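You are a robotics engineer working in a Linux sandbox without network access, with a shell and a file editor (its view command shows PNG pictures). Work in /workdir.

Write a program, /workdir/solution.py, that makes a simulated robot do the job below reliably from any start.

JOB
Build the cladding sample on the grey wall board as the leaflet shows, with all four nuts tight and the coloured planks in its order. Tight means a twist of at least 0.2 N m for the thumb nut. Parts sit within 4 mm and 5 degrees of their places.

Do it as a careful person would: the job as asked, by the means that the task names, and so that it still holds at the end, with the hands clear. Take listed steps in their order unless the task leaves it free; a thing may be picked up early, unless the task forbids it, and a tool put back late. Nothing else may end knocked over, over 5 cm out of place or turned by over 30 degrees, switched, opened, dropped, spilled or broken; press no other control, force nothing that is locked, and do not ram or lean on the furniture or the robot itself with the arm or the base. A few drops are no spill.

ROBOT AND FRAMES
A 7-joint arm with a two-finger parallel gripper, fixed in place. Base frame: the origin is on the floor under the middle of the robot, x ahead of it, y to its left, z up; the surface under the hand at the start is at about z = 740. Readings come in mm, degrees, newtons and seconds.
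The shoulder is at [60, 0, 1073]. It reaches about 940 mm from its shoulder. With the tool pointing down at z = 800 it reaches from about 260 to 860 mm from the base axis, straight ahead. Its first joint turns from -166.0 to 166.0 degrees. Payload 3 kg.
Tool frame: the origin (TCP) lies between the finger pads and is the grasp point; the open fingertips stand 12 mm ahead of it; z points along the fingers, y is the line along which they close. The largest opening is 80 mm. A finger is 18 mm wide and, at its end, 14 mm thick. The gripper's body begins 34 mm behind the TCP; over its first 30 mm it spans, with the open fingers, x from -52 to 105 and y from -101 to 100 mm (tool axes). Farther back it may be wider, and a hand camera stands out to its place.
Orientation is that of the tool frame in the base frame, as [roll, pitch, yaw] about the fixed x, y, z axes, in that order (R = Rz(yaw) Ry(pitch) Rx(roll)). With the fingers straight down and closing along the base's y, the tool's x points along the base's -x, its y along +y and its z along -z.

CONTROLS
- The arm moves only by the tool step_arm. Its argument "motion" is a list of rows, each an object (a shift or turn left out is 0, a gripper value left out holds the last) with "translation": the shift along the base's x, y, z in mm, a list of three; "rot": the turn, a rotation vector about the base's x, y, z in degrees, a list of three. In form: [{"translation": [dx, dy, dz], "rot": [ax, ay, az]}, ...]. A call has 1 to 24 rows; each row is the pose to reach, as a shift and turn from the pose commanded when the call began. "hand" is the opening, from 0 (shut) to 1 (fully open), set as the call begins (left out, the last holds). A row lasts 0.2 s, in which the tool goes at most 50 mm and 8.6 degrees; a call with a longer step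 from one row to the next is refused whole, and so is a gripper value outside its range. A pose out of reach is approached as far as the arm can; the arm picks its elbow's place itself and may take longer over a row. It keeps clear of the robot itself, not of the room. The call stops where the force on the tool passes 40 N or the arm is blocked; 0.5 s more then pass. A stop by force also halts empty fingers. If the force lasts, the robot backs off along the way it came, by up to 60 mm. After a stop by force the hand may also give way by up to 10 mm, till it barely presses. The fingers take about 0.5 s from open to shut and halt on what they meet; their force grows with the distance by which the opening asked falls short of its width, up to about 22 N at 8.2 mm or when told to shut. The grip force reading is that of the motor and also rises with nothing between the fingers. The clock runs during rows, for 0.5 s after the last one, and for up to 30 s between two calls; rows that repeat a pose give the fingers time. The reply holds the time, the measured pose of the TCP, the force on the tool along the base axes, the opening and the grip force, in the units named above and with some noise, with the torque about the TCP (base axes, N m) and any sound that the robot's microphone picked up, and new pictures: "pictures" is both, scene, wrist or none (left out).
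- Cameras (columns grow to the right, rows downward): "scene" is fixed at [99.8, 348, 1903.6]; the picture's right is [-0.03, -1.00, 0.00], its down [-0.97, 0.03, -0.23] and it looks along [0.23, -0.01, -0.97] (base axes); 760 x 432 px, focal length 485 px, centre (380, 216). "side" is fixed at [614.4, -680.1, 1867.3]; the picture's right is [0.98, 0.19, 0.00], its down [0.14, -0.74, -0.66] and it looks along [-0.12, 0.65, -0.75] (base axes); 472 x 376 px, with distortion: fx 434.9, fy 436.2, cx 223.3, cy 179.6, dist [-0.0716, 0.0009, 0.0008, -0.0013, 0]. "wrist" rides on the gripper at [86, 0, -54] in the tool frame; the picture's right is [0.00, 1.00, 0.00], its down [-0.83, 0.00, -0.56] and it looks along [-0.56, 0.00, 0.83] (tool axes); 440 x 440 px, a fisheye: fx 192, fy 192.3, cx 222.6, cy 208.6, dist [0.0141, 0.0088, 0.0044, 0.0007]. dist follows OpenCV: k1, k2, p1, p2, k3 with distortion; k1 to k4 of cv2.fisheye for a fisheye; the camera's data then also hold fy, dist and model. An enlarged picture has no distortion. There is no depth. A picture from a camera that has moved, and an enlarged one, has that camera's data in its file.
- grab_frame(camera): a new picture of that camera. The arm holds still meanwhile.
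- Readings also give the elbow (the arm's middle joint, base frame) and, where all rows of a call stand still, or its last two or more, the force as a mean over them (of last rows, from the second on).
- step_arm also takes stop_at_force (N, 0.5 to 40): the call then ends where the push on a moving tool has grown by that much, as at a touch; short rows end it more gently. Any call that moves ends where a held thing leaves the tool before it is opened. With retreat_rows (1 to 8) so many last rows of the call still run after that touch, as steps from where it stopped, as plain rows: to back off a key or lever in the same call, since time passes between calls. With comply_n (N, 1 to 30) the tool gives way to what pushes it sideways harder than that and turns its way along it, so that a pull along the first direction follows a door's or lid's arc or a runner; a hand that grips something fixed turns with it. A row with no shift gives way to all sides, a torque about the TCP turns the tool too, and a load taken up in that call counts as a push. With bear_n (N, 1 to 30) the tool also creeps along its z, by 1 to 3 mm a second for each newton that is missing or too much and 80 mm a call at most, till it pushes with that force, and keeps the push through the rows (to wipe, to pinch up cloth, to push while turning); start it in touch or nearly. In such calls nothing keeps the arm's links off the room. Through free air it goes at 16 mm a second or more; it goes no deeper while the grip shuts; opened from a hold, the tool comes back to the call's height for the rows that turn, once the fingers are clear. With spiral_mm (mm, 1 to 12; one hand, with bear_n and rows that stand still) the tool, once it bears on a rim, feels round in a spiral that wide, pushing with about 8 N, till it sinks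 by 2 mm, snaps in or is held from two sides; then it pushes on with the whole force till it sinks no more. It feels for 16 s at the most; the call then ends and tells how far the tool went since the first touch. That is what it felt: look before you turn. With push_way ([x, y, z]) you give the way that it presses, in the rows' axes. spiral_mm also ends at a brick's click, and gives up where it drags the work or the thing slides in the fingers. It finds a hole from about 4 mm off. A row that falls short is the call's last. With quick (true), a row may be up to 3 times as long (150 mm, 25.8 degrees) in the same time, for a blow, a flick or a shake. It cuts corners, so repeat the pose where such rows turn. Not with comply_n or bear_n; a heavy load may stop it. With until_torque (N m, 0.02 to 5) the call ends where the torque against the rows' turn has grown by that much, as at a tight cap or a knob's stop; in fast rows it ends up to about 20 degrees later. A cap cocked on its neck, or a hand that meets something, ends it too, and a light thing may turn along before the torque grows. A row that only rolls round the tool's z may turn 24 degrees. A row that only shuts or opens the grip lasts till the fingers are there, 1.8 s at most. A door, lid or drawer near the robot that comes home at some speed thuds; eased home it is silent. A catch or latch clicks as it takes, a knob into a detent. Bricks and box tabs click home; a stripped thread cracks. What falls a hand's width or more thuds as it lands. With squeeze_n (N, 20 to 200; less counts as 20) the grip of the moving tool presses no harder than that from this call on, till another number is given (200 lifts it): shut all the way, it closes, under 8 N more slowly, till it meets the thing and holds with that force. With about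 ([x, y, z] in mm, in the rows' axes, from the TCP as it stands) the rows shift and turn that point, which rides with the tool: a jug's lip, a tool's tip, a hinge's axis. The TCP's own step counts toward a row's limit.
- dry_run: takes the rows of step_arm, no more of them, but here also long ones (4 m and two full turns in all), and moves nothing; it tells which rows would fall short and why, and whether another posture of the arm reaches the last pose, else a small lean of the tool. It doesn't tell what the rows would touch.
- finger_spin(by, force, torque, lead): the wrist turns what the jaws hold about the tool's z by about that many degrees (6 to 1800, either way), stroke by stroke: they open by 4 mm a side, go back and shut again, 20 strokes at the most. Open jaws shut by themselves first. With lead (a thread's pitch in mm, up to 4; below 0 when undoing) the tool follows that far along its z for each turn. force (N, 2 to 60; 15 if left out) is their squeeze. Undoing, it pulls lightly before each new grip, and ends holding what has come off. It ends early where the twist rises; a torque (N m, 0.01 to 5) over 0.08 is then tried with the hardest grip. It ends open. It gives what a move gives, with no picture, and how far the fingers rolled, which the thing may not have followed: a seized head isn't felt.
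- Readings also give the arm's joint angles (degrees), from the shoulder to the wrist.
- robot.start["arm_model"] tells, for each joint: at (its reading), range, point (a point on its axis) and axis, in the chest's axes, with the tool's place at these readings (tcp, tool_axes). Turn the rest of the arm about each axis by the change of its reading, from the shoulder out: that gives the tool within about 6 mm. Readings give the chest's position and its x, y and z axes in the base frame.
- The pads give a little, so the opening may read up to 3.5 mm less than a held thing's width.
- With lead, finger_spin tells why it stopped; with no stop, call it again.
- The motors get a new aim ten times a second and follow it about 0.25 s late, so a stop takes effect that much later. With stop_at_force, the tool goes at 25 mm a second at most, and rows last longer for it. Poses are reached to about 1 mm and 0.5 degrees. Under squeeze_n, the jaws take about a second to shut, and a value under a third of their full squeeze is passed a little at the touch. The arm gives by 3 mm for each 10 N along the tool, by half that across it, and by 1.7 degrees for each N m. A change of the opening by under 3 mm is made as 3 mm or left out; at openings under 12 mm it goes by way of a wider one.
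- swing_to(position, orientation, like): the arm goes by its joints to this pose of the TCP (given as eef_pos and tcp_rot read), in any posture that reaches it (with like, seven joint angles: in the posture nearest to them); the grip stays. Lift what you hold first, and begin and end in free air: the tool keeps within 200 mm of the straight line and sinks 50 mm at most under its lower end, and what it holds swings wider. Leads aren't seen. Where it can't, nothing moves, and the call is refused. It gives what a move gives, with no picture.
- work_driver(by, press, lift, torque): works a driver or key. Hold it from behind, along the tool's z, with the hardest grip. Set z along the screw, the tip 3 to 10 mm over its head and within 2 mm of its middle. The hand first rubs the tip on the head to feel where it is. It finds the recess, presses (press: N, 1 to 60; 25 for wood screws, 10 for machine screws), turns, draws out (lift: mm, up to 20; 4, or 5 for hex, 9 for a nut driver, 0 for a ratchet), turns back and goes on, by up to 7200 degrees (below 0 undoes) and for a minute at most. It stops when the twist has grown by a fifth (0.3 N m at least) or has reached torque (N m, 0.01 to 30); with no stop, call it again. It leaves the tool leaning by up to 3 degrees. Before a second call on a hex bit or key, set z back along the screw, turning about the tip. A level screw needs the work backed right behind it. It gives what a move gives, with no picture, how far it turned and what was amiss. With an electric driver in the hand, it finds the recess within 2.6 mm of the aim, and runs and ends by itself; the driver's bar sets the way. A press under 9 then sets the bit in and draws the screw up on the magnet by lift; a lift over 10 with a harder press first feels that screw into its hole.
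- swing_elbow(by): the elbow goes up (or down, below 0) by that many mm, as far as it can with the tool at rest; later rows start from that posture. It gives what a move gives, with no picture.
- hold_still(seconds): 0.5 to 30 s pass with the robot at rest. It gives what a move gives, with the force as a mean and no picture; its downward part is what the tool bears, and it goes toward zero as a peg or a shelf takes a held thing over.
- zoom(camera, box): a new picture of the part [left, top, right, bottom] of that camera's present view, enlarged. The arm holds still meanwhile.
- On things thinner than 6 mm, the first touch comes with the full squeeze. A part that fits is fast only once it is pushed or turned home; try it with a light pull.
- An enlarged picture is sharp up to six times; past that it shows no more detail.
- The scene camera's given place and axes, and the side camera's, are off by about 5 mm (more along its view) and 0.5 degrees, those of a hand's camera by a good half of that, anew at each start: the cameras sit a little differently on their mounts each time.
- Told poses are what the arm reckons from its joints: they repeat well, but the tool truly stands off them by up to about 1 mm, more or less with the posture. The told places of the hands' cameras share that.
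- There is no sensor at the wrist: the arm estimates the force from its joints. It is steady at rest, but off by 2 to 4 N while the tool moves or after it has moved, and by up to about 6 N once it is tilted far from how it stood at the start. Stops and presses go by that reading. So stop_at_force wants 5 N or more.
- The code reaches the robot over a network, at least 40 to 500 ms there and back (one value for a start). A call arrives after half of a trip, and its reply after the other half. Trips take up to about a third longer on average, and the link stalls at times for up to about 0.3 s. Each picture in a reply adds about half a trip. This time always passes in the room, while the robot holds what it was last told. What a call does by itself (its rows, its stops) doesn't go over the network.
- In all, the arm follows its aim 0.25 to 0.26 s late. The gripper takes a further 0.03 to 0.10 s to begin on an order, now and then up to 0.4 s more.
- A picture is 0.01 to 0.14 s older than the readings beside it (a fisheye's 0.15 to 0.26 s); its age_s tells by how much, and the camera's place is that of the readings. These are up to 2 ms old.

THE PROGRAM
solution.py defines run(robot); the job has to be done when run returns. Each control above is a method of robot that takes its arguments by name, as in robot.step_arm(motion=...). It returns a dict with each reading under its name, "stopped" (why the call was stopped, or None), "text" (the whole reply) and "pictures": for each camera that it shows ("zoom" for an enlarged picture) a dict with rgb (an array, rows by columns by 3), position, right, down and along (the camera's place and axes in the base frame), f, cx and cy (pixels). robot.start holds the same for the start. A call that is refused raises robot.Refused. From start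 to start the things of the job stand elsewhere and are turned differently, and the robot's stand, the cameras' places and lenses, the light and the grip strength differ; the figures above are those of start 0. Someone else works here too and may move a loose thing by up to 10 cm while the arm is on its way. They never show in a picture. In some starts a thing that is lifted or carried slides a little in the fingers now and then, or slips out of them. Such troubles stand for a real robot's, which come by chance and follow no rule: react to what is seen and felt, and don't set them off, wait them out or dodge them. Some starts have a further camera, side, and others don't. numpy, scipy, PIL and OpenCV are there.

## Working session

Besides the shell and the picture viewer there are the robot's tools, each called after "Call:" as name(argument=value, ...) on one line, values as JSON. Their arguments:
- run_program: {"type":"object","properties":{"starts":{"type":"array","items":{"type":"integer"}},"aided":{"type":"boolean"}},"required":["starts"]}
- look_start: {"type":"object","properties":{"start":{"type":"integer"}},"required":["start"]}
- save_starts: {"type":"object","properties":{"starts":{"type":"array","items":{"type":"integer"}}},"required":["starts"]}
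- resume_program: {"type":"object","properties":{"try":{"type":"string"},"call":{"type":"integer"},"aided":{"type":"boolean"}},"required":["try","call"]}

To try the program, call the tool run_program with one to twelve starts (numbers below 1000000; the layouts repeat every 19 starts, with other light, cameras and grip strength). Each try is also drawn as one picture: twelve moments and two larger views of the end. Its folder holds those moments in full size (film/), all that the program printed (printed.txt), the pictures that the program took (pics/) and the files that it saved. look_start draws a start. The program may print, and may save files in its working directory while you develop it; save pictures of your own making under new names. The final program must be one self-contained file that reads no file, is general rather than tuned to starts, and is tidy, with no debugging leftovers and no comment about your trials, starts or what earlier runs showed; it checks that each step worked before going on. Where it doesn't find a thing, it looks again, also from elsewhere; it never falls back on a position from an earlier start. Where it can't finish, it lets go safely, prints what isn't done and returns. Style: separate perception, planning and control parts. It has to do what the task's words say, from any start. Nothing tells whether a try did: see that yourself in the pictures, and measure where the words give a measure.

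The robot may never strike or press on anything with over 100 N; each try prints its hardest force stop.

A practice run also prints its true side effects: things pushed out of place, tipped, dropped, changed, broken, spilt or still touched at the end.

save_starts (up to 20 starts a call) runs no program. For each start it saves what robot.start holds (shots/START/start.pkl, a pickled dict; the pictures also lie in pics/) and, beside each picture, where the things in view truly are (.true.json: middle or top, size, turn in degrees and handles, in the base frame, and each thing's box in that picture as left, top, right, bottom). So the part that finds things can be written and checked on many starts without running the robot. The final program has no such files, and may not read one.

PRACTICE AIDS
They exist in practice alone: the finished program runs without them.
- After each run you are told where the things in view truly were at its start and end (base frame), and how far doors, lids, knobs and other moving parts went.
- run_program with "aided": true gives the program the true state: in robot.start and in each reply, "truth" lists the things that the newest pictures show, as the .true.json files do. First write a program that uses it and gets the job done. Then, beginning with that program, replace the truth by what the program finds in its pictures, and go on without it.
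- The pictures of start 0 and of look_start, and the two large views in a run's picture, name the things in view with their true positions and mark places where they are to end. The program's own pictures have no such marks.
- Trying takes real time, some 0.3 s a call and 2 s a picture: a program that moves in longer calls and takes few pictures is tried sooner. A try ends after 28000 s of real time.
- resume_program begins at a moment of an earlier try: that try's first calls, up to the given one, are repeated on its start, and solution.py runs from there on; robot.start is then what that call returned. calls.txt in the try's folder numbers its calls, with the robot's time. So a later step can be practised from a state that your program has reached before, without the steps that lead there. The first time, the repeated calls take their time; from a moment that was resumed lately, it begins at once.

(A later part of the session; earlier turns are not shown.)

Call:
run_program(starts=[62,63,64,65,66,67,68,69,70,71,72,73])

```text
start 62: the program ran to its end; ended at 1972 s after 1099 calls; force stops 1, the hardest at 40 N; side effects: none; picture: runs/034_start62/film.png
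truly, at the start (base frame, mm): wall board middle [573.0, 264.0, 767.0], turned -44.0 degrees; thermal pad middle [220.0, 565.0, 745.0], turned -5.0 degrees; wall bracket middle [264.0, 372.0, 764.0], turned -84.0 degrees; thermal pad middle [318.0, 480.0, 745.0], turned 86.0 degrees; wall bracket middle [100.0, 476.0, 764.0], turned -57.0 degrees; thermal pad middle [377.0, 430.0, 745.0], turned -47.0 degrees; wall bracket middle [522.0, 596.0, 764.0], turned 135.0 degrees; thermal pad middle [420.0, 726.0, 745.0], turned 34.0 degrees; wall bracket middle [392.0, 571.0, 764.0], turned 94.0 degrees; insulation slab middle [914.0, -33.0, 760.0], turned 37.0 degrees; carrier rail middle [442.0, 426.0, 752.0], turned 45.0 degrees; carrier rail middle [692.0, 117.0, 752.0], turned 46.0 degrees; white plank middle [789.0, 60.0, 750.0], turned -40.0 degrees; green plank middle [677.0, -92.0, 750.0], turned -81.0 degrees; red plank middle [913.0, 161.0, 750.0], turned -128.0 degrees; black plank middle [747.0, -2.0, 750.0], turned -47.0 degrees
truly, at the end (base frame, mm): wall board middle [572.0, 263.0, 767.0], turned -43.0 degrees; thermal pad middle [698.0, 266.0, 765.0], turned -44.0 degrees; wall bracket middle [558.0, 379.0, 794.0], turned -44.0 degrees; thermal pad middle [568.0, 390.0, 765.0], turned -43.0 degrees; wall bracket middle [689.0, 256.0, 794.0], turned -44.0 degrees; thermal pad middle [576.0, 137.0, 765.0], turned 136.0 degrees; wall bracket middle [586.0, 147.0, 794.0], turned 137.0 degrees; thermal pad middle [445.0, 260.0, 765.0], turned 137.0 degrees; wall bracket middle [455.0, 270.0, 794.0], turned 137.0 degrees; insulation slab middle [571.0, 263.0, 780.0], turned -44.0 degrees; carrier rail middle [541.0, 232.0, 822.0], turned 137.0 degrees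; carrier rail middle [602.0, 297.0, 822.0], turned 137.0 degrees; white plank middle [499.0, 333.0, 830.0], turned -134.0 degrees; green plank middle [547.0, 287.0, 830.0], turned 46.0 degrees; red plank middle [595.0, 242.0, 830.0], turned -134.0 degrees; black plank middle [644.0, 196.0, 830.0], turned 47.0 degrees
calls 1099 real 4094 cpu 196

start 63: the program ran to its end; ended at 995 s after 489 calls; force stops 0; side effects: none; picture: runs/034_start63/film.png
truly, at the start (base frame, mm): wall board middle [436.0, 344.0, 767.0], turned -43.0 degrees; thermal pad middle [189.0, 320.0, 745.0], turned 23.0 degrees; wall bracket middle [12.0, 513.0, 764.0], turned -173.0 degrees; thermal pad middle [91.0, 659.0, 745.0], turned 147.0 degrees; wall bracket middle [127.0, 496.0, 764.0], turned 147.0 degrees; thermal pad middle [316.0, 657.0, 745.0], turned -80.0 degrees; wall bracket middle [250.0, 563.0, 764.0], turned 177.0 degrees; thermal pad middle [230.0, 714.0, 745.0], turned -64.0 degrees; wall bracket middle [429.0, 717.0, 764.0], turned -37.0 degrees; insulation slab middle [725.0, -54.0, 760.0], turned -125.0 degrees; carrier rail middle [301.0, 471.0, 752.0], turned 47.0 degrees; carrier rail middle [572.0, 209.0, 752.0], turned 49.0 degrees; white plank middle [663.0, 112.0, 750.0], turned -56.0 degrees; green plank middle [477.0, 26.0, 750.0], turned -47.0 degrees; red plank middle [777.0, 228.0, 750.0], turned -133.0 degrees; black plank middle [610.0, 45.0, 750.0], turned -45.0 degrees
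truly, at the end (base frame, mm): wall board middle [436.0, 344.0, 767.0], turned -43.0 degrees; thermal pad middle [432.0, 471.0, 765.0], turned -43.0 degrees; wall bracket middle [553.0, 337.0, 794.0], turned -43.0 degrees; thermal pad middle [440.0, 218.0, 765.0], turned 136.0 degrees; wall bracket middle [422.0, 461.0, 794.0], turned -44.0 degrees; thermal pad middle [562.0, 348.0, 765.0], turned -43.0 degrees; wall bracket middle [319.0, 352.0, 794.0], turned 136.0 degrees; thermal pad middle [310.0, 341.0, 765.0], turned 137.0 degrees; wall bracket middle [449.0, 228.0, 794.0], turned 136.0 degrees; insulation slab middle [725.0, -54.0, 760.0], turned -125.0 degrees; carrier rail middle [301.0, 471.0, 752.0], turned 47.0 degrees; carrier rail middle [572.0, 209.0, 752.0], turned 49.0 degrees; white plank middle [663.0, 112.0, 750.0], turned -56.0 degrees; green plank middle [477.0, 26.0, 750.0], turned -47.0 degrees; red plank middle [777.0, 228.0, 750.0], turned -133.0 degrees; black plank middle [610.0, 45.0, 750.0], turned -45.0 degrees
The job is not done: a thumb nut cannot be found. Not fitted: 3 x thumb nut, 1 x slab, 2 x rail, 1 x white plank, 1 x green plank, 1 x red plank, 1 x black plank.
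calls 489 real 1899 cpu 95

start 64: the program ran to its end; ended at 2440 s after 1310 calls; force stops 0; side effects: none; picture: runs/034_start64/film.png
truly, at the start (base frame, mm): wall board middle [471.0, 421.0, 767.0], turned -46.0 degrees; thermal pad middle [145.0, 467.0, 745.0], turned 173.0 degrees; wall bracket middle [58.0, 535.0, 764.0], turned 161.0 degrees; thermal pad middle [-13.0, 603.0, 745.0], turned -79.0 degrees; wall bracket middle [113.0, 646.0, 764.0], turned -84.0 degrees; thermal pad middle [177.0, 562.0, 745.0], turned -51.0 degrees; wall bracket middle [199.0, 711.0, 764.0], turned 43.0 degrees; thermal pad middle [206.0, 820.0, 745.0], turned 150.0 degrees; wall bracket middle [314.0, 642.0, 764.0], turned -126.0 degrees; insulation slab middle [681.0, 53.0, 760.0], turned 45.0 degrees; carrier rail middle [304.0, 515.0, 752.0], turned 48.0 degrees; carrier rail middle [598.0, 292.0, 752.0], turned -136.0 degrees; white plank middle [825.0, 348.0, 750.0], turned 131.0 degrees; green plank middle [755.0, -3.0, 750.0], turned 38.0 degrees; red plank middle [745.0, 265.0, 750.0], turned -46.0 degrees; black plank middle [446.0, 117.0, 750.0], turned -45.0 degrees
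truly, at the end (base frame, mm): wall board middle [469.0, 420.0, 767.0], turned -46.0 degrees; thermal pad middle [467.0, 293.0, 765.0], turned 134.0 degrees; wall bracket middle [352.0, 432.0, 794.0], turned 134.0 degrees; thermal pad middle [342.0, 422.0, 765.0], turned 134.0 degrees; wall bracket middle [460.0, 537.0, 794.0], turned -46.0 degrees; thermal pad middle [596.0, 417.0, 765.0], turned -46.0 degrees; wall bracket middle [585.0, 408.0, 794.0], turned -45.0 degrees; wall bracket middle [478.0, 303.0, 794.0], turned 134.0 degrees; insulation slab middle [468.0, 420.0, 780.0], turned 134.0 degrees; carrier rail middle [436.0, 388.0, 822.0], turned -46.0 degrees; carrier rail middle [501.0, 452.0, 822.0], turned -45.0 degrees; white plank middle [399.0, 491.0, 830.0], turned 45.0 degrees; green plank middle [445.0, 445.0, 830.0], turned 44.0 degrees; red plank middle [491.0, 397.0, 830.0], turned -136.0 degrees; black plank middle [538.0, 349.0, 830.0], turned 44.0 degrees; thumb nut middle [336.0, 416.0, 782.0], turned -166.0 degrees
calls 1310 real 4201 cpu 323

start 65: the program ran to its end; ended at 2175 s after 1000 calls; force stops 2, the hardest at 40 N; side effects: none; picture: runs/034_start65/film.png
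truly, at the start (base frame, mm): wall board middle [525.0, 368.0, 767.0], turned -41.0 degrees; thermal pad middle [170.0, 410.0, 745.0], turned 88.0 degrees; wall bracket middle [52.0, 574.0, 764.0], turned 67.0 degrees; thermal pad middle [288.0, 553.0, 745.0], turned 146.0 degrees; wall bracket middle [173.0, 533.0, 764.0], turned -127.0 degrees; thermal pad middle [291.0, 682.0, 745.0], turned 48.0 degrees; wall bracket middle [181.0, 647.0, 764.0], turned -2.0 degrees; thermal pad middle [469.0, 605.0, 745.0], turned 25.0 degrees; wall bracket middle [522.0, 726.0, 764.0], turned -14.0 degrees; insulation slab middle [779.0, -71.0, 760.0], turned -137.0 degrees; carrier rail middle [346.0, 462.0, 752.0], turned 42.0 degrees; carrier rail middle [618.0, 172.0, 752.0], turned 45.0 degrees; white plank middle [745.0, 105.0, 750.0], turned -43.0 degrees; green plank middle [588.0, -14.0, 750.0], turned -42.0 degrees; red plank middle [848.0, 196.0, 750.0], turned -86.0 degrees; black plank middle [660.0, 29.0, 750.0], turned -41.0 degrees
truly, at the end (base frame, mm): wall board middle [525.0, 368.0, 767.0], turned -42.0 degrees; thermal pad middle [651.0, 374.0, 765.0], turned -41.0 degrees; wall bracket middle [642.0, 364.0, 794.0], turned -43.0 degrees; thermal pad middle [398.0, 361.0, 765.0], turned 138.0 degrees; wall bracket middle [408.0, 371.0, 795.0], turned 139.0 degrees; thermal pad middle [533.0, 242.0, 765.0], turned 138.0 degrees; wall bracket middle [507.0, 484.0, 794.0], turned -43.0 degrees; thermal pad middle [517.0, 494.0, 765.0], turned -42.0 degrees; wall bracket middle [542.0, 252.0, 794.0], turned 138.0 degrees; insulation slab middle [525.0, 368.0, 780.0], turned -42.0 degrees; carrier rail middle [496.0, 334.0, 822.0], turned 139.0 degrees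; carrier rail middle [554.0, 402.0, 822.0], turned 138.0 degrees; white plank middle [450.0, 434.0, 830.0], turned -131.0 degrees; green plank middle [500.0, 391.0, 830.0], turned -131.0 degrees; red plank middle [550.0, 347.0, 830.0], turned -131.0 degrees; black plank middle [600.0, 302.0, 830.0], turned 49.0 degrees
calls 1000 real 3879 cpu 208

start 66: the program ran to its end; ended at 845 s after 475 calls; force stops 0; side effects: cl nut1 on the floor; picture: runs/034_start66/film.png
truly, at the start (base frame, mm): wall board middle [532.0, 409.0, 767.0], turned 52.0 degrees; thermal pad middle [204.0, 473.0, 745.0], turned -43.0 degrees; wall bracket middle [287.0, 530.0, 764.0], turned -165.0 degrees; thermal pad middle [271.0, 661.0, 745.0], turned -44.0 degrees; wall bracket middle [93.0, 581.0, 764.0], turned 159.0 degrees; thermal pad middle [449.0, 776.0, 745.0], turned 84.0 degrees; wall bracket middle [361.0, 590.0, 764.0], turned -120.0 degrees; thermal pad middle [472.0, 667.0, 745.0], turned -32.0 degrees; wall bracket middle [371.0, 712.0, 764.0], turned 47.0 degrees; insulation slab middle [857.0, 42.0, 760.0], turned -140.0 degrees; carrier rail middle [385.0, 503.0, 752.0], turned 45.0 degrees; carrier rail middle [660.0, 228.0, 752.0], turned 45.0 degrees; white plank middle [756.0, 164.0, 750.0], turned -53.0 degrees; green plank middle [638.0, 11.0, 750.0], turned 163.0 degrees; red plank middle [888.0, 306.0, 750.0], turned 60.0 degrees; black plank middle [696.0, 101.0, 750.0], turned -48.0 degrees
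truly, at the end (base frame, mm): wall board middle [532.0, 409.0, 767.0], turned 52.0 degrees; thermal pad middle [546.0, 283.0, 765.0], turned -128.0 degrees; wall bracket middle [536.0, 291.0, 794.0], turned -128.0 degrees; thermal pad middle [658.0, 424.0, 765.0], turned -129.0 degrees; wall bracket middle [417.0, 385.0, 794.0], turned 52.0 degrees; thermal pad middle [406.0, 393.0, 765.0], turned 52.0 degrees; wall bracket middle [647.0, 432.0, 794.0], turned -128.0 degrees; thermal pad middle [519.0, 534.0, 765.0], turned 51.0 degrees; wall bracket middle [529.0, 526.0, 794.0], turned 51.0 degrees; insulation slab middle [857.0, 42.0, 760.0], turned -140.0 degrees; carrier rail middle [385.0, 503.0, 752.0], turned 45.0 degrees; carrier rail middle [660.0, 228.0, 752.0], turned 45.0 degrees; white plank middle [756.0, 164.0, 750.0], turned -53.0 degrees; green plank middle [638.0, 11.0, 750.0], turned 163.0 degrees; red plank middle [888.0, 306.0, 750.0], turned 60.0 degrees; black plank middle [696.0, 101.0, 750.0], turned -48.0 degrees
The job is not done: a thumb nut cannot be found. Not fitted: 3 x thumb nut, 1 x slab, 2 x rail, 1 x white plank, 1 x green plank, 1 x red plank, 1 x black plank.
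calls 475 real 1571 cpu 95

start 67: the program ran to its end; ended at 1585 s after 729 calls; force stops 0; side effects: none; picture: runs/034_start67/film.png
truly, at the start (base frame, mm): wall board middle [506.0, 347.0, 767.0], turned -45.0 degrees; thermal pad middle [210.0, 414.0, 745.0], turned 116.0 degrees; wall bracket middle [45.0, 536.0, 764.0], turned -176.0 degrees; thermal pad middle [123.0, 470.0, 745.0], turned 56.0 degrees; wall bracket middle [207.0, 539.0, 764.0], turned -13.0 degrees; thermal pad middle [388.0, 577.0, 745.0], turned 102.0 degrees; wall bracket middle [255.0, 665.0, 764.0], turned -158.0 degrees; thermal pad middle [237.0, 321.0, 745.0], turned 16.0 degrees; wall bracket middle [428.0, 687.0, 764.0], turned -53.0 degrees; insulation slab middle [768.0, -25.0, 760.0], turned 44.0 degrees; carrier rail middle [369.0, 465.0, 752.0], turned 44.0 degrees; carrier rail middle [635.0, 202.0, 752.0], turned 45.0 degrees; white plank middle [721.0, 119.0, 750.0], turned -41.0 degrees; green plank middle [592.0, 7.0, 750.0], turned -27.0 degrees; red plank middle [897.0, 197.0, 750.0], turned -60.0 degrees; black plank middle [669.0, 64.0, 750.0], turned -48.0 degrees
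truly, at the end (base frame, mm): wall board middle [504.0, 346.0, 767.0], turned -45.0 degrees; thermal pad middle [504.0, 220.0, 765.0], turned 134.0 degrees; wall bracket middle [514.0, 230.0, 794.0], turned 134.0 degrees; thermal pad middle [504.0, 473.0, 765.0], turned -45.0 degrees; wall bracket middle [494.0, 464.0, 794.0], turned -45.0 degrees; thermal pad middle [378.0, 348.0, 765.0], turned 134.0 degrees; wall bracket middle [387.0, 358.0, 794.0], turned 134.0 degrees; thermal pad middle [630.0, 345.0, 765.0], turned -45.0 degrees; wall bracket middle [621.0, 335.0, 794.0], turned -46.0 degrees; insulation slab middle [504.0, 346.0, 780.0], turned 135.0 degrees; carrier rail middle [472.0, 315.0, 822.0], turned 135.0 degrees; carrier rail middle [660.0, 279.0, 773.0], turned 79.0 degrees; white plank middle [784.0, 69.0, 750.0], turned -42.0 degrees; green plank middle [592.0, 7.0, 750.0], turned -27.0 degrees; red plank middle [897.0, 197.0, 750.0], turned -60.0 degrees; black plank middle [669.0, 64.0, 750.0], turned -48.0 degrees
The job is not done: a rail lies where the hand cannot get at it. Not fitted: 1 x rail, 1 x white plank, 1 x green plank, 1 x red plank, 1 x black plank.
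calls 729 real 3310 cpu 205

start 68: the program ran to its end; ended at 739 s after 450 calls; force stops 1, the hardest at 40 N; side effects: cl nut0 on the floor; picture: runs/034_start68/film.png
truly, at the start (base frame, mm): wall board middle [521.0, 377.0, 767.0], turned -43.0 degrees; thermal pad middle [198.0, 560.0, 745.0], turned -175.0 degrees; wall bracket middle [136.0, 490.0, 764.0], turned 11.0 degrees; thermal pad middle [301.0, 289.0, 745.0], turned -55.0 degrees; wall bracket middle [262.0, 758.0, 764.0], turned -26.0 degrees; thermal pad middle [329.0, 543.0, 745.0], turned -38.0 degrees; wall bracket middle [248.0, 625.0, 764.0], turned 58.0 degrees; thermal pad middle [395.0, 627.0, 745.0], turned 90.0 degrees; wall bracket middle [490.0, 776.0, 764.0], turned -50.0 degrees; insulation slab middle [810.0, -46.0, 760.0], turned 51.0 degrees; carrier rail middle [350.0, 467.0, 752.0], turned 45.0 degrees; carrier rail middle [641.0, 221.0, 752.0], turned 47.0 degrees; white plank middle [711.0, 121.0, 750.0], turned -51.0 degrees; green plank middle [619.0, -4.0, 750.0], turned -44.0 degrees; red plank middle [837.0, 242.0, 750.0], turned -84.0 degrees; black plank middle [666.0, 66.0, 750.0], turned -45.0 degrees
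truly, at the end (base frame, mm): wall board middle [521.0, 377.0, 767.0], turned -43.0 degrees; thermal pad middle [527.0, 251.0, 765.0], turned 137.0 degrees; wall bracket middle [507.0, 494.0, 794.0], turned -43.0 degrees; thermal pad middle [516.0, 504.0, 765.0], turned -43.0 degrees; wall bracket middle [536.0, 261.0, 794.0], turned 138.0 degrees; thermal pad middle [648.0, 382.0, 765.0], turned -43.0 degrees; wall bracket middle [639.0, 372.0, 794.0], turned -43.0 degrees; thermal pad middle [395.0, 373.0, 765.0], turned 137.0 degrees; wall bracket middle [404.0, 383.0, 794.0], turned 137.0 degrees; insulation slab middle [810.0, -46.0, 760.0], turned 51.0 degrees; carrier rail middle [350.0, 467.0, 752.0], turned 45.0 degrees; carrier rail middle [641.0, 221.0, 752.0], turned 47.0 degrees; white plank middle [711.0, 121.0, 750.0], turned -51.0 degrees; green plank middle [619.0, -4.0, 750.0], turned -44.0 degrees; red plank middle [837.0, 242.0, 750.0], turned -84.0 degrees; black plank middle [666.0, 66.0, 750.0], turned -45.0 degrees
The job is not done: a thumb nut cannot be found. Not fitted: 3 x thumb nut, 1 x slab, 2 x rail, 1 x white plank, 1 x green plank, 1 x red plank, 1 x black plank.
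calls 450 real 1342 cpu 77

start 69: the program ran to its end; ended at 1638 s after 868 calls; force stops 1, the hardest at 40 N; side effects: none; picture: runs/034_start69/film.png
truly, at the start (base frame, mm): wall board middle [442.0, 438.0, 767.0], turned -41.0 degrees; thermal pad middle [304.0, 282.0, 745.0], turned -12.0 degrees; wall bracket middle [-13.0, 602.0, 764.0], turned 138.0 degrees; thermal pad middle [154.0, 494.0, 745.0], turned 155.0 degrees; wall bracket middle [88.0, 544.0, 764.0], turned 107.0 degrees; thermal pad middle [182.0, 800.0, 745.0], turned -147.0 degrees; wall bracket middle [44.0, 676.0, 764.0], turned 32.0 degrees; thermal pad middle [348.0, 725.0, 745.0], turned -21.0 degrees; wall bracket middle [231.0, 674.0, 764.0], turned 131.0 degrees; insulation slab middle [705.0, 36.0, 760.0], turned 39.0 degrees; carrier rail middle [279.0, 538.0, 752.0], turned 45.0 degrees; carrier rail middle [584.0, 310.0, 752.0], turned 48.0 degrees; white plank middle [677.0, 214.0, 750.0], turned -42.0 degrees; green plank middle [535.0, 62.0, 750.0], turned -53.0 degrees; red plank middle [808.0, 336.0, 750.0], turned -140.0 degrees; black plank middle [594.0, 119.0, 750.0], turned -52.0 degrees
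truly, at the end (base frame, mm): wall board middle [443.0, 437.0, 767.0], turned -41.0 degrees; thermal pad middle [433.0, 564.0, 765.0], turned -41.0 degrees; wall bracket middle [560.0, 434.0, 794.0], turned -42.0 degrees; thermal pad middle [316.0, 430.0, 765.0], turned 139.0 degrees; wall bracket middle [460.0, 322.0, 794.0], turned 139.0 degrees; thermal pad middle [451.0, 311.0, 765.0], turned 139.0 degrees; wall bracket middle [425.0, 553.0, 794.0], turned -41.0 degrees; thermal pad middle [569.0, 445.0, 765.0], turned -41.0 degrees; wall bracket middle [326.0, 440.0, 794.0], turned 139.0 degrees; insulation slab middle [442.0, 438.0, 780.0], turned 139.0 degrees; carrier rail middle [472.0, 472.0, 822.0], turned 139.0 degrees; carrier rail middle [413.0, 404.0, 822.0], turned 139.0 degrees; white plank middle [367.0, 504.0, 830.0], turned -131.0 degrees; green plank middle [417.0, 460.0, 830.0], turned -131.0 degrees; red plank middle [467.0, 416.0, 830.0], turned -131.0 degrees; black plank middle [517.0, 372.0, 830.0], turned 49.0 degrees
calls 868 real 3255 cpu 154

start 70: the program ran to its end; ended at 909 s after 565 calls; force stops 0; side effects: none; picture: runs/034_start70/film.png
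truly, at the start (base frame, mm): wall board middle [469.0, 358.0, 767.0], turned -45.0 degrees; thermal pad middle [135.0, 419.0, 745.0], turned 106.0 degrees; wall bracket middle [7.0, 506.0, 764.0], turned 159.0 degrees; thermal pad middle [209.0, 503.0, 745.0], turned -71.0 degrees; wall bracket middle [143.0, 705.0, 764.0], turned 83.0 degrees; thermal pad middle [100.0, 553.0, 745.0], turned 174.0 degrees; wall bracket middle [287.0, 581.0, 764.0], turned -31.0 degrees; thermal pad middle [361.0, 694.0, 745.0], turned -158.0 degrees; wall bracket middle [333.0, 810.0, 764.0], turned 88.0 degrees; insulation slab middle [788.0, 31.0, 760.0], turned -148.0 degrees; carrier rail middle [281.0, 446.0, 752.0], turned 46.0 degrees; carrier rail middle [568.0, 188.0, 752.0], turned 45.0 degrees; white plank middle [656.0, 126.0, 750.0], turned -45.0 degrees; green plank middle [575.0, -61.0, 750.0], turned 154.0 degrees; red plank middle [780.0, 269.0, 750.0], turned -33.0 degrees; black plank middle [600.0, 70.0, 750.0], turned -44.0 degrees
truly, at the end (base frame, mm): wall board middle [469.0, 359.0, 767.0], turned -45.0 degrees; thermal pad middle [343.0, 360.0, 765.0], turned 134.0 degrees; wall bracket middle [352.0, 370.0, 794.0], turned 134.0 degrees; thermal pad middle [469.0, 486.0, 765.0], turned -45.0 degrees; wall bracket middle [586.0, 347.0, 794.0], turned -45.0 degrees; thermal pad middle [469.0, 232.0, 765.0], turned 134.0 degrees; wall bracket middle [460.0, 476.0, 794.0], turned -45.0 degrees; thermal pad middle [596.0, 357.0, 765.0], turned -45.0 degrees; wall bracket middle [479.0, 242.0, 794.0], turned 134.0 degrees; insulation slab middle [788.0, 31.0, 760.0], turned -148.0 degrees; carrier rail middle [281.0, 446.0, 752.0], turned 46.0 degrees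; carrier rail middle [568.0, 188.0, 752.0], turned 45.0 degrees; white plank middle [656.0, 126.0, 750.0], turned -45.0 degrees; green plank middle [575.0, -61.0, 750.0], turned 154.0 degrees; red plank middle [780.0, 269.0, 750.0], turned -33.0 degrees; black plank middle [600.0, 70.0, 750.0], turned -44.0 degrees
The job is not done: a thumb nut cannot be found. Not fitted: 3 x thumb nut, 1 x slab, 2 x rail, 1 x white plank, 1 x green plank, 1 x red plank, 1 x black plank.
calls 565 real 1781 cpu 92

start 71: the program ran to its end; ended at 1049 s after 591 calls; force stops 0; side effects: cl nut0 is still touched; picture: runs/034_start71/film.png
truly, at the start (base frame, mm): wall board middle [392.0, 414.0, 767.0], turned -135.0 degrees; thermal pad middle [236.0, 617.0, 745.0], turned -39.0 degrees; wall bracket middle [-14.0, 506.0, 764.0], turned 158.0 degrees; thermal pad middle [91.0, 832.0, 745.0], turned -115.0 degrees; wall bracket middle [69.0, 580.0, 764.0], turned 33.0 degrees; thermal pad middle [267.0, 711.0, 745.0], turned -121.0 degrees; wall bracket middle [123.0, 656.0, 764.0], turned -151.0 degrees; thermal pad middle [206.0, 788.0, 745.0], turned 167.0 degrees; wall bracket middle [352.0, 795.0, 764.0], turned 16.0 degrees; insulation slab middle [676.0, 51.0, 760.0], turned 36.0 degrees; carrier rail middle [238.0, 491.0, 752.0], turned 41.0 degrees; carrier rail middle [493.0, 269.0, 752.0], turned 45.0 degrees; white plank middle [584.0, 203.0, 750.0], turned -49.0 degrees; green plank middle [462.0, 75.0, 750.0], turned -37.0 degrees; red plank middle [672.0, 275.0, 750.0], turned -35.0 degrees; black plank middle [537.0, 139.0, 750.0], turned -44.0 degrees
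truly, at the end (base frame, mm): wall board middle [392.0, 414.0, 767.0], turned -135.0 degrees; thermal pad middle [265.0, 414.0, 765.0], turned 45.0 degrees; wall bracket middle [509.0, 424.0, 794.0], turned -135.0 degrees; thermal pad middle [391.0, 287.0, 765.0], turned -135.0 degrees; wall bracket middle [275.0, 404.0, 794.0], turned 45.0 degrees; thermal pad middle [519.0, 415.0, 765.0], turned -135.0 degrees; wall bracket middle [382.0, 297.0, 794.0], turned -135.0 degrees; thermal pad middle [393.0, 541.0, 765.0], turned 45.0 degrees; wall bracket middle [402.0, 531.0, 794.0], turned 45.0 degrees; insulation slab middle [676.0, 51.0, 760.0], turned 36.0 degrees; carrier rail middle [238.0, 491.0, 752.0], turned 41.0 degrees; carrier rail middle [493.0, 269.0, 752.0], turned 45.0 degrees; white plank middle [584.0, 203.0, 750.0], turned -49.0 degrees; green plank middle [462.0, 75.0, 750.0], turned -37.0 degrees; red plank middle [672.0, 275.0, 750.0], turned -35.0 degrees; black plank middle [537.0, 139.0, 750.0], turned -44.0 degrees
The job is not done: a thumb nut cannot be found. Not fitted: 3 x thumb nut, 1 x slab, 2 x rail, 1 x white plank, 1 x green plank, 1 x red plank, 1 x black plank.
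calls 591 real 1844 cpu 131

start 72: the program ran to its end; ended at 1379 s after 813 calls; force stops 0; side effects: none; picture: runs/034_start72/film.png
truly, at the start (base frame, mm): wall board middle [443.0, 366.0, 767.0], turned -43.0 degrees; thermal pad middle [125.0, 442.0, 745.0], turned -40.0 degrees; wall bracket middle [-5.0, 517.0, 764.0], turned -150.0 degrees; thermal pad middle [269.0, 692.0, 745.0], turned 117.0 degrees; wall bracket middle [103.0, 539.0, 764.0], turned -59.0 degrees; thermal pad middle [301.0, 608.0, 745.0], turned -142.0 degrees; wall bracket middle [95.0, 654.0, 764.0], turned 105.0 degrees; thermal pad middle [203.0, 578.0, 745.0], turned -165.0 degrees; wall bracket middle [253.0, 802.0, 764.0], turned -122.0 degrees; insulation slab middle [867.0, 51.0, 760.0], turned 37.0 degrees; carrier rail middle [279.0, 467.0, 752.0], turned 45.0 degrees; carrier rail middle [573.0, 217.0, 752.0], turned 47.0 degrees; white plank middle [682.0, 87.0, 750.0], turned -45.0 degrees; green plank middle [558.0, -14.0, 750.0], turned -43.0 degrees; red plank middle [844.0, 320.0, 750.0], turned 127.0 degrees; black plank middle [582.0, 72.0, 750.0], turned -50.0 degrees
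truly, at the end (base frame, mm): wall board middle [443.0, 365.0, 767.0], turned -43.0 degrees; thermal pad middle [437.0, 492.0, 765.0], turned -43.0 degrees; wall bracket middle [325.0, 372.0, 794.0], turned 137.0 degrees; thermal pad middle [570.0, 369.0, 765.0], turned -43.0 degrees; wall bracket middle [428.0, 481.0, 794.0], turned -44.0 degrees; thermal pad middle [448.0, 239.0, 765.0], turned 137.0 degrees; wall bracket middle [457.0, 249.0, 794.0], turned 137.0 degrees; thermal pad middle [316.0, 362.0, 765.0], turned 137.0 degrees; wall bracket middle [560.0, 360.0, 794.0], turned -43.0 degrees; insulation slab middle [444.0, 366.0, 780.0], turned 137.0 degrees; carrier rail middle [473.0, 399.0, 822.0], turned 137.0 degrees; carrier rail middle [412.0, 332.0, 822.0], turned 137.0 degrees; white plank middle [369.0, 432.0, 830.0], turned -132.0 degrees; green plank middle [579.0, 137.0, 763.0], turned -43.0 degrees; red plank middle [844.0, 320.0, 750.0], turned 127.0 degrees; black plank middle [626.0, 29.0, 750.0], turned -58.0 degrees
The job is not done: a green plank lies where the hand cannot get at it. Not fitted: 1 x green plank, 1 x red plank, 1 x black plank.
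calls 813 real 2776 cpu 130

start 73: the program ran to its end; ended at 2405 s after 1491 calls; force stops 0; side effects: none; picture: runs/034_start73/film.png
truly, at the start (base frame, mm): wall board middle [517.0, 349.0, 767.0], turned -45.0 degrees; thermal pad middle [227.0, 428.0, 745.0], turned -43.0 degrees; wall bracket middle [88.0, 558.0, 764.0], turned 94.0 degrees; thermal pad middle [164.0, 464.0, 745.0], turned 148.0 degrees; wall bracket middle [295.0, 613.0, 764.0], turned -48.0 degrees; thermal pad middle [280.0, 497.0, 745.0], turned -35.0 degrees; wall bracket middle [190.0, 696.0, 764.0], turned -4.0 degrees; thermal pad middle [434.0, 656.0, 745.0], turned 109.0 degrees; wall bracket middle [371.0, 788.0, 764.0], turned -174.0 degrees; insulation slab middle [814.0, -11.0, 760.0], turned 43.0 degrees; carrier rail middle [338.0, 451.0, 752.0], turned 44.0 degrees; carrier rail middle [624.0, 199.0, 752.0], turned 43.0 degrees; white plank middle [714.0, 130.0, 750.0], turned -34.0 degrees; green plank middle [584.0, 4.0, 750.0], turned -65.0 degrees; red plank middle [861.0, 240.0, 750.0], turned -105.0 degrees; black plank middle [671.0, 59.0, 750.0], turned -42.0 degrees
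truly, at the end (base frame, mm): wall board middle [516.0, 348.0, 767.0], turned -45.0 degrees; thermal pad middle [642.0, 346.0, 765.0], turned -45.0 degrees; wall bracket middle [632.0, 336.0, 794.0], turned -46.0 degrees; thermal pad middle [389.0, 350.0, 765.0], turned 135.0 degrees; wall bracket middle [506.0, 465.0, 794.0], turned -45.0 degrees; thermal pad middle [516.0, 475.0, 765.0], turned -45.0 degrees; wall bracket middle [398.0, 359.0, 794.0], turned 135.0 degrees; thermal pad middle [515.0, 221.0, 765.0], turned 134.0 degrees; wall bracket middle [525.0, 231.0, 794.0], turned 134.0 degrees; insulation slab middle [517.0, 348.0, 780.0], turned 133.0 degrees; carrier rail middle [374.0, 410.0, 793.0], turned -17.0 degrees; carrier rail middle [548.0, 380.0, 822.0], turned 135.0 degrees; white plank middle [714.0, 130.0, 750.0], turned -34.0 degrees; green plank middle [584.0, 4.0, 750.0], turned -65.0 degrees; red plank middle [861.0, 240.0, 750.0], turned -105.0 degrees; black plank middle [671.0, 59.0, 750.0], turned -42.0 degrees
The job is not done: a rail lies where the hand cannot get at it. Not fitted: 1 x rail, 1 x white plank, 1 x green plank, 1 x red plank, 1 x black plank.
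calls 1491 real 4304 cpu 291
```

```bash
cd /workdir; cat dev/ev.py; python3 dev/ev.py 034 | cut -c1-210 | head -190
```

```text
"""short digest of runs"""
import sys,re,glob
for d in sorted(sum((glob.glob(f'/workdir/runs/{a}*') for a in sys.argv[1:]),[])):
    out=[]
    for l in open(d+'/events.log',errors='replace'):
        m=re.match(r'\[(\d+) (\d+)s\] (.*)',l.rstrip())
        if not m:
            if re.match(r'\S*(Error|Unfinished|Setback|Mislaid|Refused)',l): last=l.strip()[:110]
            continue
        n,t,s=m.groups()
        if s.startswith('SETBACK'): out.append('\n  %s %s'%(n,re.sub(r' at [-\d].*','',s[8:]).replace('the ','').replace(' slipped (injected)','!').replace('was left to settle','settle')))
        elif s.startswith('FOUND'):
            k=re.search(r'(m[-\d.]+) mid\[\S+ \S+ (\d+)\S*\] up\[(\S+) (\S+) (\S+)\] stands (.)',s); out.append('>'+('%s z%s u%.0f,%.0f,%.0f%s'%(k[1],k[2],*map(float,k.groups()[2:5]),'S'*(k[6]=='T')) if k else 'None'))
        elif s.startswith('GIVEUP'): out.append('\n  GIVEUP@'+n)
        elif s.startswith('plan none'): out.append('PLAN-NONE')
    print(d.split('/')[-1],'end',n,t+'s',' '.join(out),last if 'GIVEUP' in ''.join(out) else '')
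034_start62 end 1098 1969s 
  94 pad slipped out of fingers >m0.99 z764 u-0,-0,10 
  210 bracket! >m0.95 z764 u0,0,10S 
  248 bracket slipped out of fingers >m0.94 z764 u0,-0,10S 
  436 nut! >m0.94 z768 u-0,-0,10 
  788 slab! >m0.96 z783 u0,-0,10 
  842 rail! >m0.94 z777 u2,-10,0 
  880 rail settle >m0.95 z751 u-0,10,0 
  908 rail was tipped over >m0.83 z752 u-0,0,10S 
  999 plank! >m0.97 z843 u0,-0,10 
034_start63 end 487 990s 
  164 bracket! >m0.85 z780 u10,0,-0 
  198 bracket settle >m0.96 z764 u-0,-0,10S 
  351 nut! >m0.05 z750 u-5,0,-8 >m0.31 z851 u-7,-0,-7 >m0.34 z751 u-9,0,5 >m0.46 z804 u-9,0,-4 >m0.28 z838 u-6,0,8 >m0.45 z769 u-9,0,4 >m0.54 z748 u-0,-0,10S >m0.27 z767 u-10,0,-3 
  GIVEUP@486 lib.Unfinished: a thumb nut cannot be found
034_start64 end 1309 2438s 
  192 bracket! >m0.91 z746 u-0,-5,-8 
  233 bracket settle >m0.93 z764 u0,-0,10S 
  381 nut! >m0.87 z748 u-0,-0,-10 
  419 thumb nut settle >m0.92 z753 u-10,0,0 
  455 thumb nut settle >m0.91 z748 u-0,0,10S 
  727 slab! >m0.94 z796 u2,-10,1 
  760 slab settle >m0.96 z766 u-0,10,-0 
  785 slab was tipped over >m0.97 z766 u-0,10,-0 
  810 slab was tipped over >m0.96 z766 u0,10,-0 
  835 slab was tipped over >m0.96 z766 u-0,10,-0 
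  862 slab was tipped over >m0.97 z766 u0,10,-0 
  888 slab was tipped over >m0.97 z766 u-0,10,-0 
  914 slab was tipped over >m0.97 z766 u0,10,0 
  939 slab was tipped over >m0.96 z766 u0,10,-0 
  964 slab was tipped over >m0.96 z766 u-0,10,-0 
  989 slab was tipped over >m0.96 z766 u-0,10,-0 
  1014 slab was tipped over >m0.97 z766 u-0,10,-0 
  1040 slab was tipped over >m0.97 z766 u0,10,-0 
  1066 slab was tipped over >m1.00 z760 u0,-0,10S 
  1117 rail! >m0.83 z752 u0,-0,10S 
  1217 plank! >m0.91 z750 u0,-0,10S 
034_start65 end 999 2171s 
  158 bracket! >m0.93 z784 u0,-0,10 
  336 nut! >m0.94 z748 u-0,0,-10 
  374 thumb nut settle >m0.94 z748 u-0,0,10S 
  629 slab! >m0.99 z798 u2,6,8 
  702 rail! >m0.89 z814 u2,-9,3 
  738 rail settle >m0.94 z751 u0,10,-0 
  762 rail was tipped over >m0.86 z752 u-0,-0,10S 
  851 plank! >m0.97 z764 u-0,10,0 
  887 green plank settle >m0.98 z764 u0,10,-0 
  910 green plank was tipped over >m0.99 z750 u0,-0,10S 
034_start66 end 473 840s 
  179 bracket! >m0.97 z764 u0,-0,10S 
  350 nut! >m0.47 z773 u-10,-0,-0 >m0.46 z769 u-10,-0,0 >m0.48 z837 u-7,-0,7 >m0.43 z770 u-8,0,6 >m0.26 z766 u-9,0,4 >m0.36 z879 u-10,0,-1 >None 
  GIVEUP@472 lib.Unfinished: a thumb nut cannot be found
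034_start67 end 726 1578s 
  163 bracket! >m0.91 z784 u0,-0,10 
  333 nut! >m0.94 z782 u-0,-0,10 
  597 slab! >m0.96 z760 u-0,-0,10S 
  656 rail! >m0.83 z772 u-1,9,5 PLAN-NONE 
  GIVEUP@725 lib.Unfinished: a rail lies where the hand cannot get at it
034_start68 end 448 735s 
  162 bracket! >m0.94 z764 u0,-0,10S 
  333 nut! >m0.33 z743 u-5,0,-9 >m0.38 z838 u-9,0,-5 >m0.59 z821 u-10,0,-1 >m0.40 z757 u-10,-0,0 >None >m0.42 z773 u-8,0,5 
  GIVEUP@447 lib.Unfinished: a thumb nut cannot be found
034_start69 end 867 1635s 
  164 bracket! >m0.95 z764 u0,0,10S 
  320 nut! >m0.97 z768 u-0,-0,10 
  591 slab! >m0.99 z780 u0,-0,10 
  640 rail! >m0.94 z811 u-0,10,0 
  674 rail settle >m0.92 z751 u-0,10,-0 
  699 rail was tipped over >m0.89 z752 u0,0,10S 
  787 plank! >m0.90 z750 u0,0,10S 
034_start70 end 562 902s 
  205 bracket! >m0.94 z764 u0,-0,10S 
  393 nut! >m0.58 z748 u-0,-0,10S >m0.33 z763 u-10,0,-1 >m0.58 z842 u-8,0,6 >m0.46 z886 u-10,0,-0 >m0.53 z831 u-10,0,2 >m0.48 z836 u-10,-0,-0 >m0.48 z762 u-0,-0,10 >m0.23 z743 u-4,0,9 >m0.48 z764 u-2,0,-10 >m0.
  GIVEUP@561 lib.Unfinished: a thumb nut cannot be found
034_start71 end 589 1042s 
  68 fingers did not get hold of pad >m0.94 z745 u-0,-0,10S 
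  220 bracket! >m0.42 z766 u-1,1,10 >m0.91 z760 u-10,0,0 
  280 bracket settle >m0.97 z764 u-0,-0,10S 
  460 nut! >None >m0.40 z799 u-2,0,10 >m0.55 z811 u-10,0,2 >m0.38 z879 u-9,0,-5 >m0.40 z748 u-0,0,10S >m0.58 z826 u-10,0,-1 >m0.48 z831 u-10,0,1 
  GIVEUP@588 lib.Unfinished: a thumb nut cannot be found
034_start72 end 809 1371s 
  175 bracket! >m0.93 z785 u-0,-0,10 
  340 nut! >m0.89 z748 u-0,0,10S 
  599 slab! >m0.99 z760 u-0,-0,10S 
  653 rail! >m0.86 z791 u-3,-2,9 
  720 fingers did not get hold of rail >m0.85 z752 u0,0,10S 
  789 plank! >m0.91 z762 u2,0,-10 PLAN-NONE 
  GIVEUP@808 lib.Unfinished: a green plank lies where the hand cannot get at it
034_start73 end 1489 2399s 
  166 bracket! >m0.92 z760 u-10,0,0 
  202 bracket settle >m0.94 z764 u-0,-0,10S 
  419 nut! >m0.89 z748 u-0,-0,-10 
  457 thumb nut settle >m0.69 z752 u-4,0,-9 >m0.65 z754 u-4,0,-9 
  493 thumb nut does not lie as it seemed to >m0.66 z755 u-4,0,-9 >m0.65 z754 u-5,0,-8 
  532 thumb nut does not lie as it seemed to >m0.68 z755 u-4,0,-9 >m0.68 z755 u-4,0,-9 
  573 thumb nut does not lie as it seemed to >m0.69 z753 u-3,0,-9 >m0.68 z755 u-4,0,-9 
  615 thumb nut does not lie as it seemed to >m0.70 z753 u-4,0,-9 >m0.65 z754 u-5,0,-8 
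  656 thumb nut does not lie as it seemed to >m0.67 z754 u-4,0,-9 >m0.67 z754 u-4,0,-9 
  692 thumb nut does not lie as it seemed to >m0.76 z753 u-10,-0,0 >m0.69 z753 u-4,0,-9 
  726 thumb nut does not lie as it seemed to >m0.64 z752 u-6,0,-8 >m0.70 z753 u-4,0,-9 
  760 thumb nut does not lie as it seemed to >m0.72 z753 u-4,0,-9 >m0.68 z753 u-4,0,-9 
  794 thumb nut does not lie as it seemed to >m0.69 z754 u-4,0,-9 >m0.67 z753 u-5,0,-8 
  833 thumb nut does not lie as it seemed to >m0.70 z752 u-4,0,-9 >m0.67 z755 u-4,0,-9 
  874 thumb nut does not lie as it seemed to >m0.72 z754 u-3,0,-10 >m0.64 z755 u-5,0,-9 
  916 thumb nut does not lie as it seemed to >m0.64 z752 u-6,0,-8 >m0.68 z754 u-4,0,-9 
  952 thumb nut does not lie as it seemed to >m0.66 z754 u-4,0,-9 >m0.68 z752 u-5,0,-8 
  986 thumb nut does not lie as it seemed to >m0.65 z756 u-2,0,-10 >m0.66 z752 u-2,0,-10 
  1025 thumb nut does not lie as it seemed to >m0.69 z754 u-4,0,-9 >m0.80 z753 u-10,0,-0 
  1081 thumb nut settle >m0.91 z748 u-0,0,10S 
  1349 slab! >m0.98 z802 u2,-0,10 
  1426 rail! >m0.92 z794 u3,9,-2 
  1472 fingers did not get hold of rail >m0.94 z793 u3,10,-1 PLAN-NONE 
  GIVEUP@1488 lib.Unfinished: a rail lies where the hand cannot get at it
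```

```bash
cd /workdir; grep -a "SETBACK.*slipped out" runs/0[2-3]*/events.log | sed 's/runs\///; s/events.log//' | cut -c1-170 | sort -t_ -k2 | awk '!s[$0]++' | head -70; ls runs | wc -l
```

```text
031_start38/:[139 273s] SETBACK the bracket slipped out of the fingers at 329.5 565.1 777.7 -0.0 0.3 10.1
031_start38/:[268 502s] SETBACK the thumb nut slipped out of the fingers at 434.4 398.8 844.3 0.1 0.0 -56.4
032_start38/:[423 808s] SETBACK the thumb nut slipped out of the fingers at 370.8 195.6 788.0 -0.0 -0.1 0.4
028_start42/:[94 186s] SETBACK the pad slipped out of the fingers at 523.9 441.6 803.9 -0.2 0.4 -32.2
028_start43/:[61 100s] SETBACK the pad slipped out of the fingers at 650.7 296.2 800.0 0.1 0.3 -39.9
028_start45/:[672 1240s] SETBACK the black plank slipped out of the fingers at 445.3 116.3 853.4 -0.2 -0.1 135.6
028_start47/:[57 106s] SETBACK the pad slipped out of the fingers at 328.8 625.9 819.6 0.0 -0.1 -56.1
028_start49/:[144 249s] SETBACK the bracket slipped out of the fingers at 399.8 531.9 833.7 0.0 -0.1 18.9
033_start50/:[577 1021s] SETBACK the pad slipped out of the fingers at 151.0 748.8 744.0 -0.0 -0.0 -147.5
034_start62/:[248 398s] SETBACK the bracket slipped out of the fingers at 502.3 572.3 752.0 -0.0 0.0 110.5
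034_start62/:[94 155s] SETBACK the pad slipped out of the fingers at 562.3 191.3 804.0 0.0 -0.0 160.3
95
```

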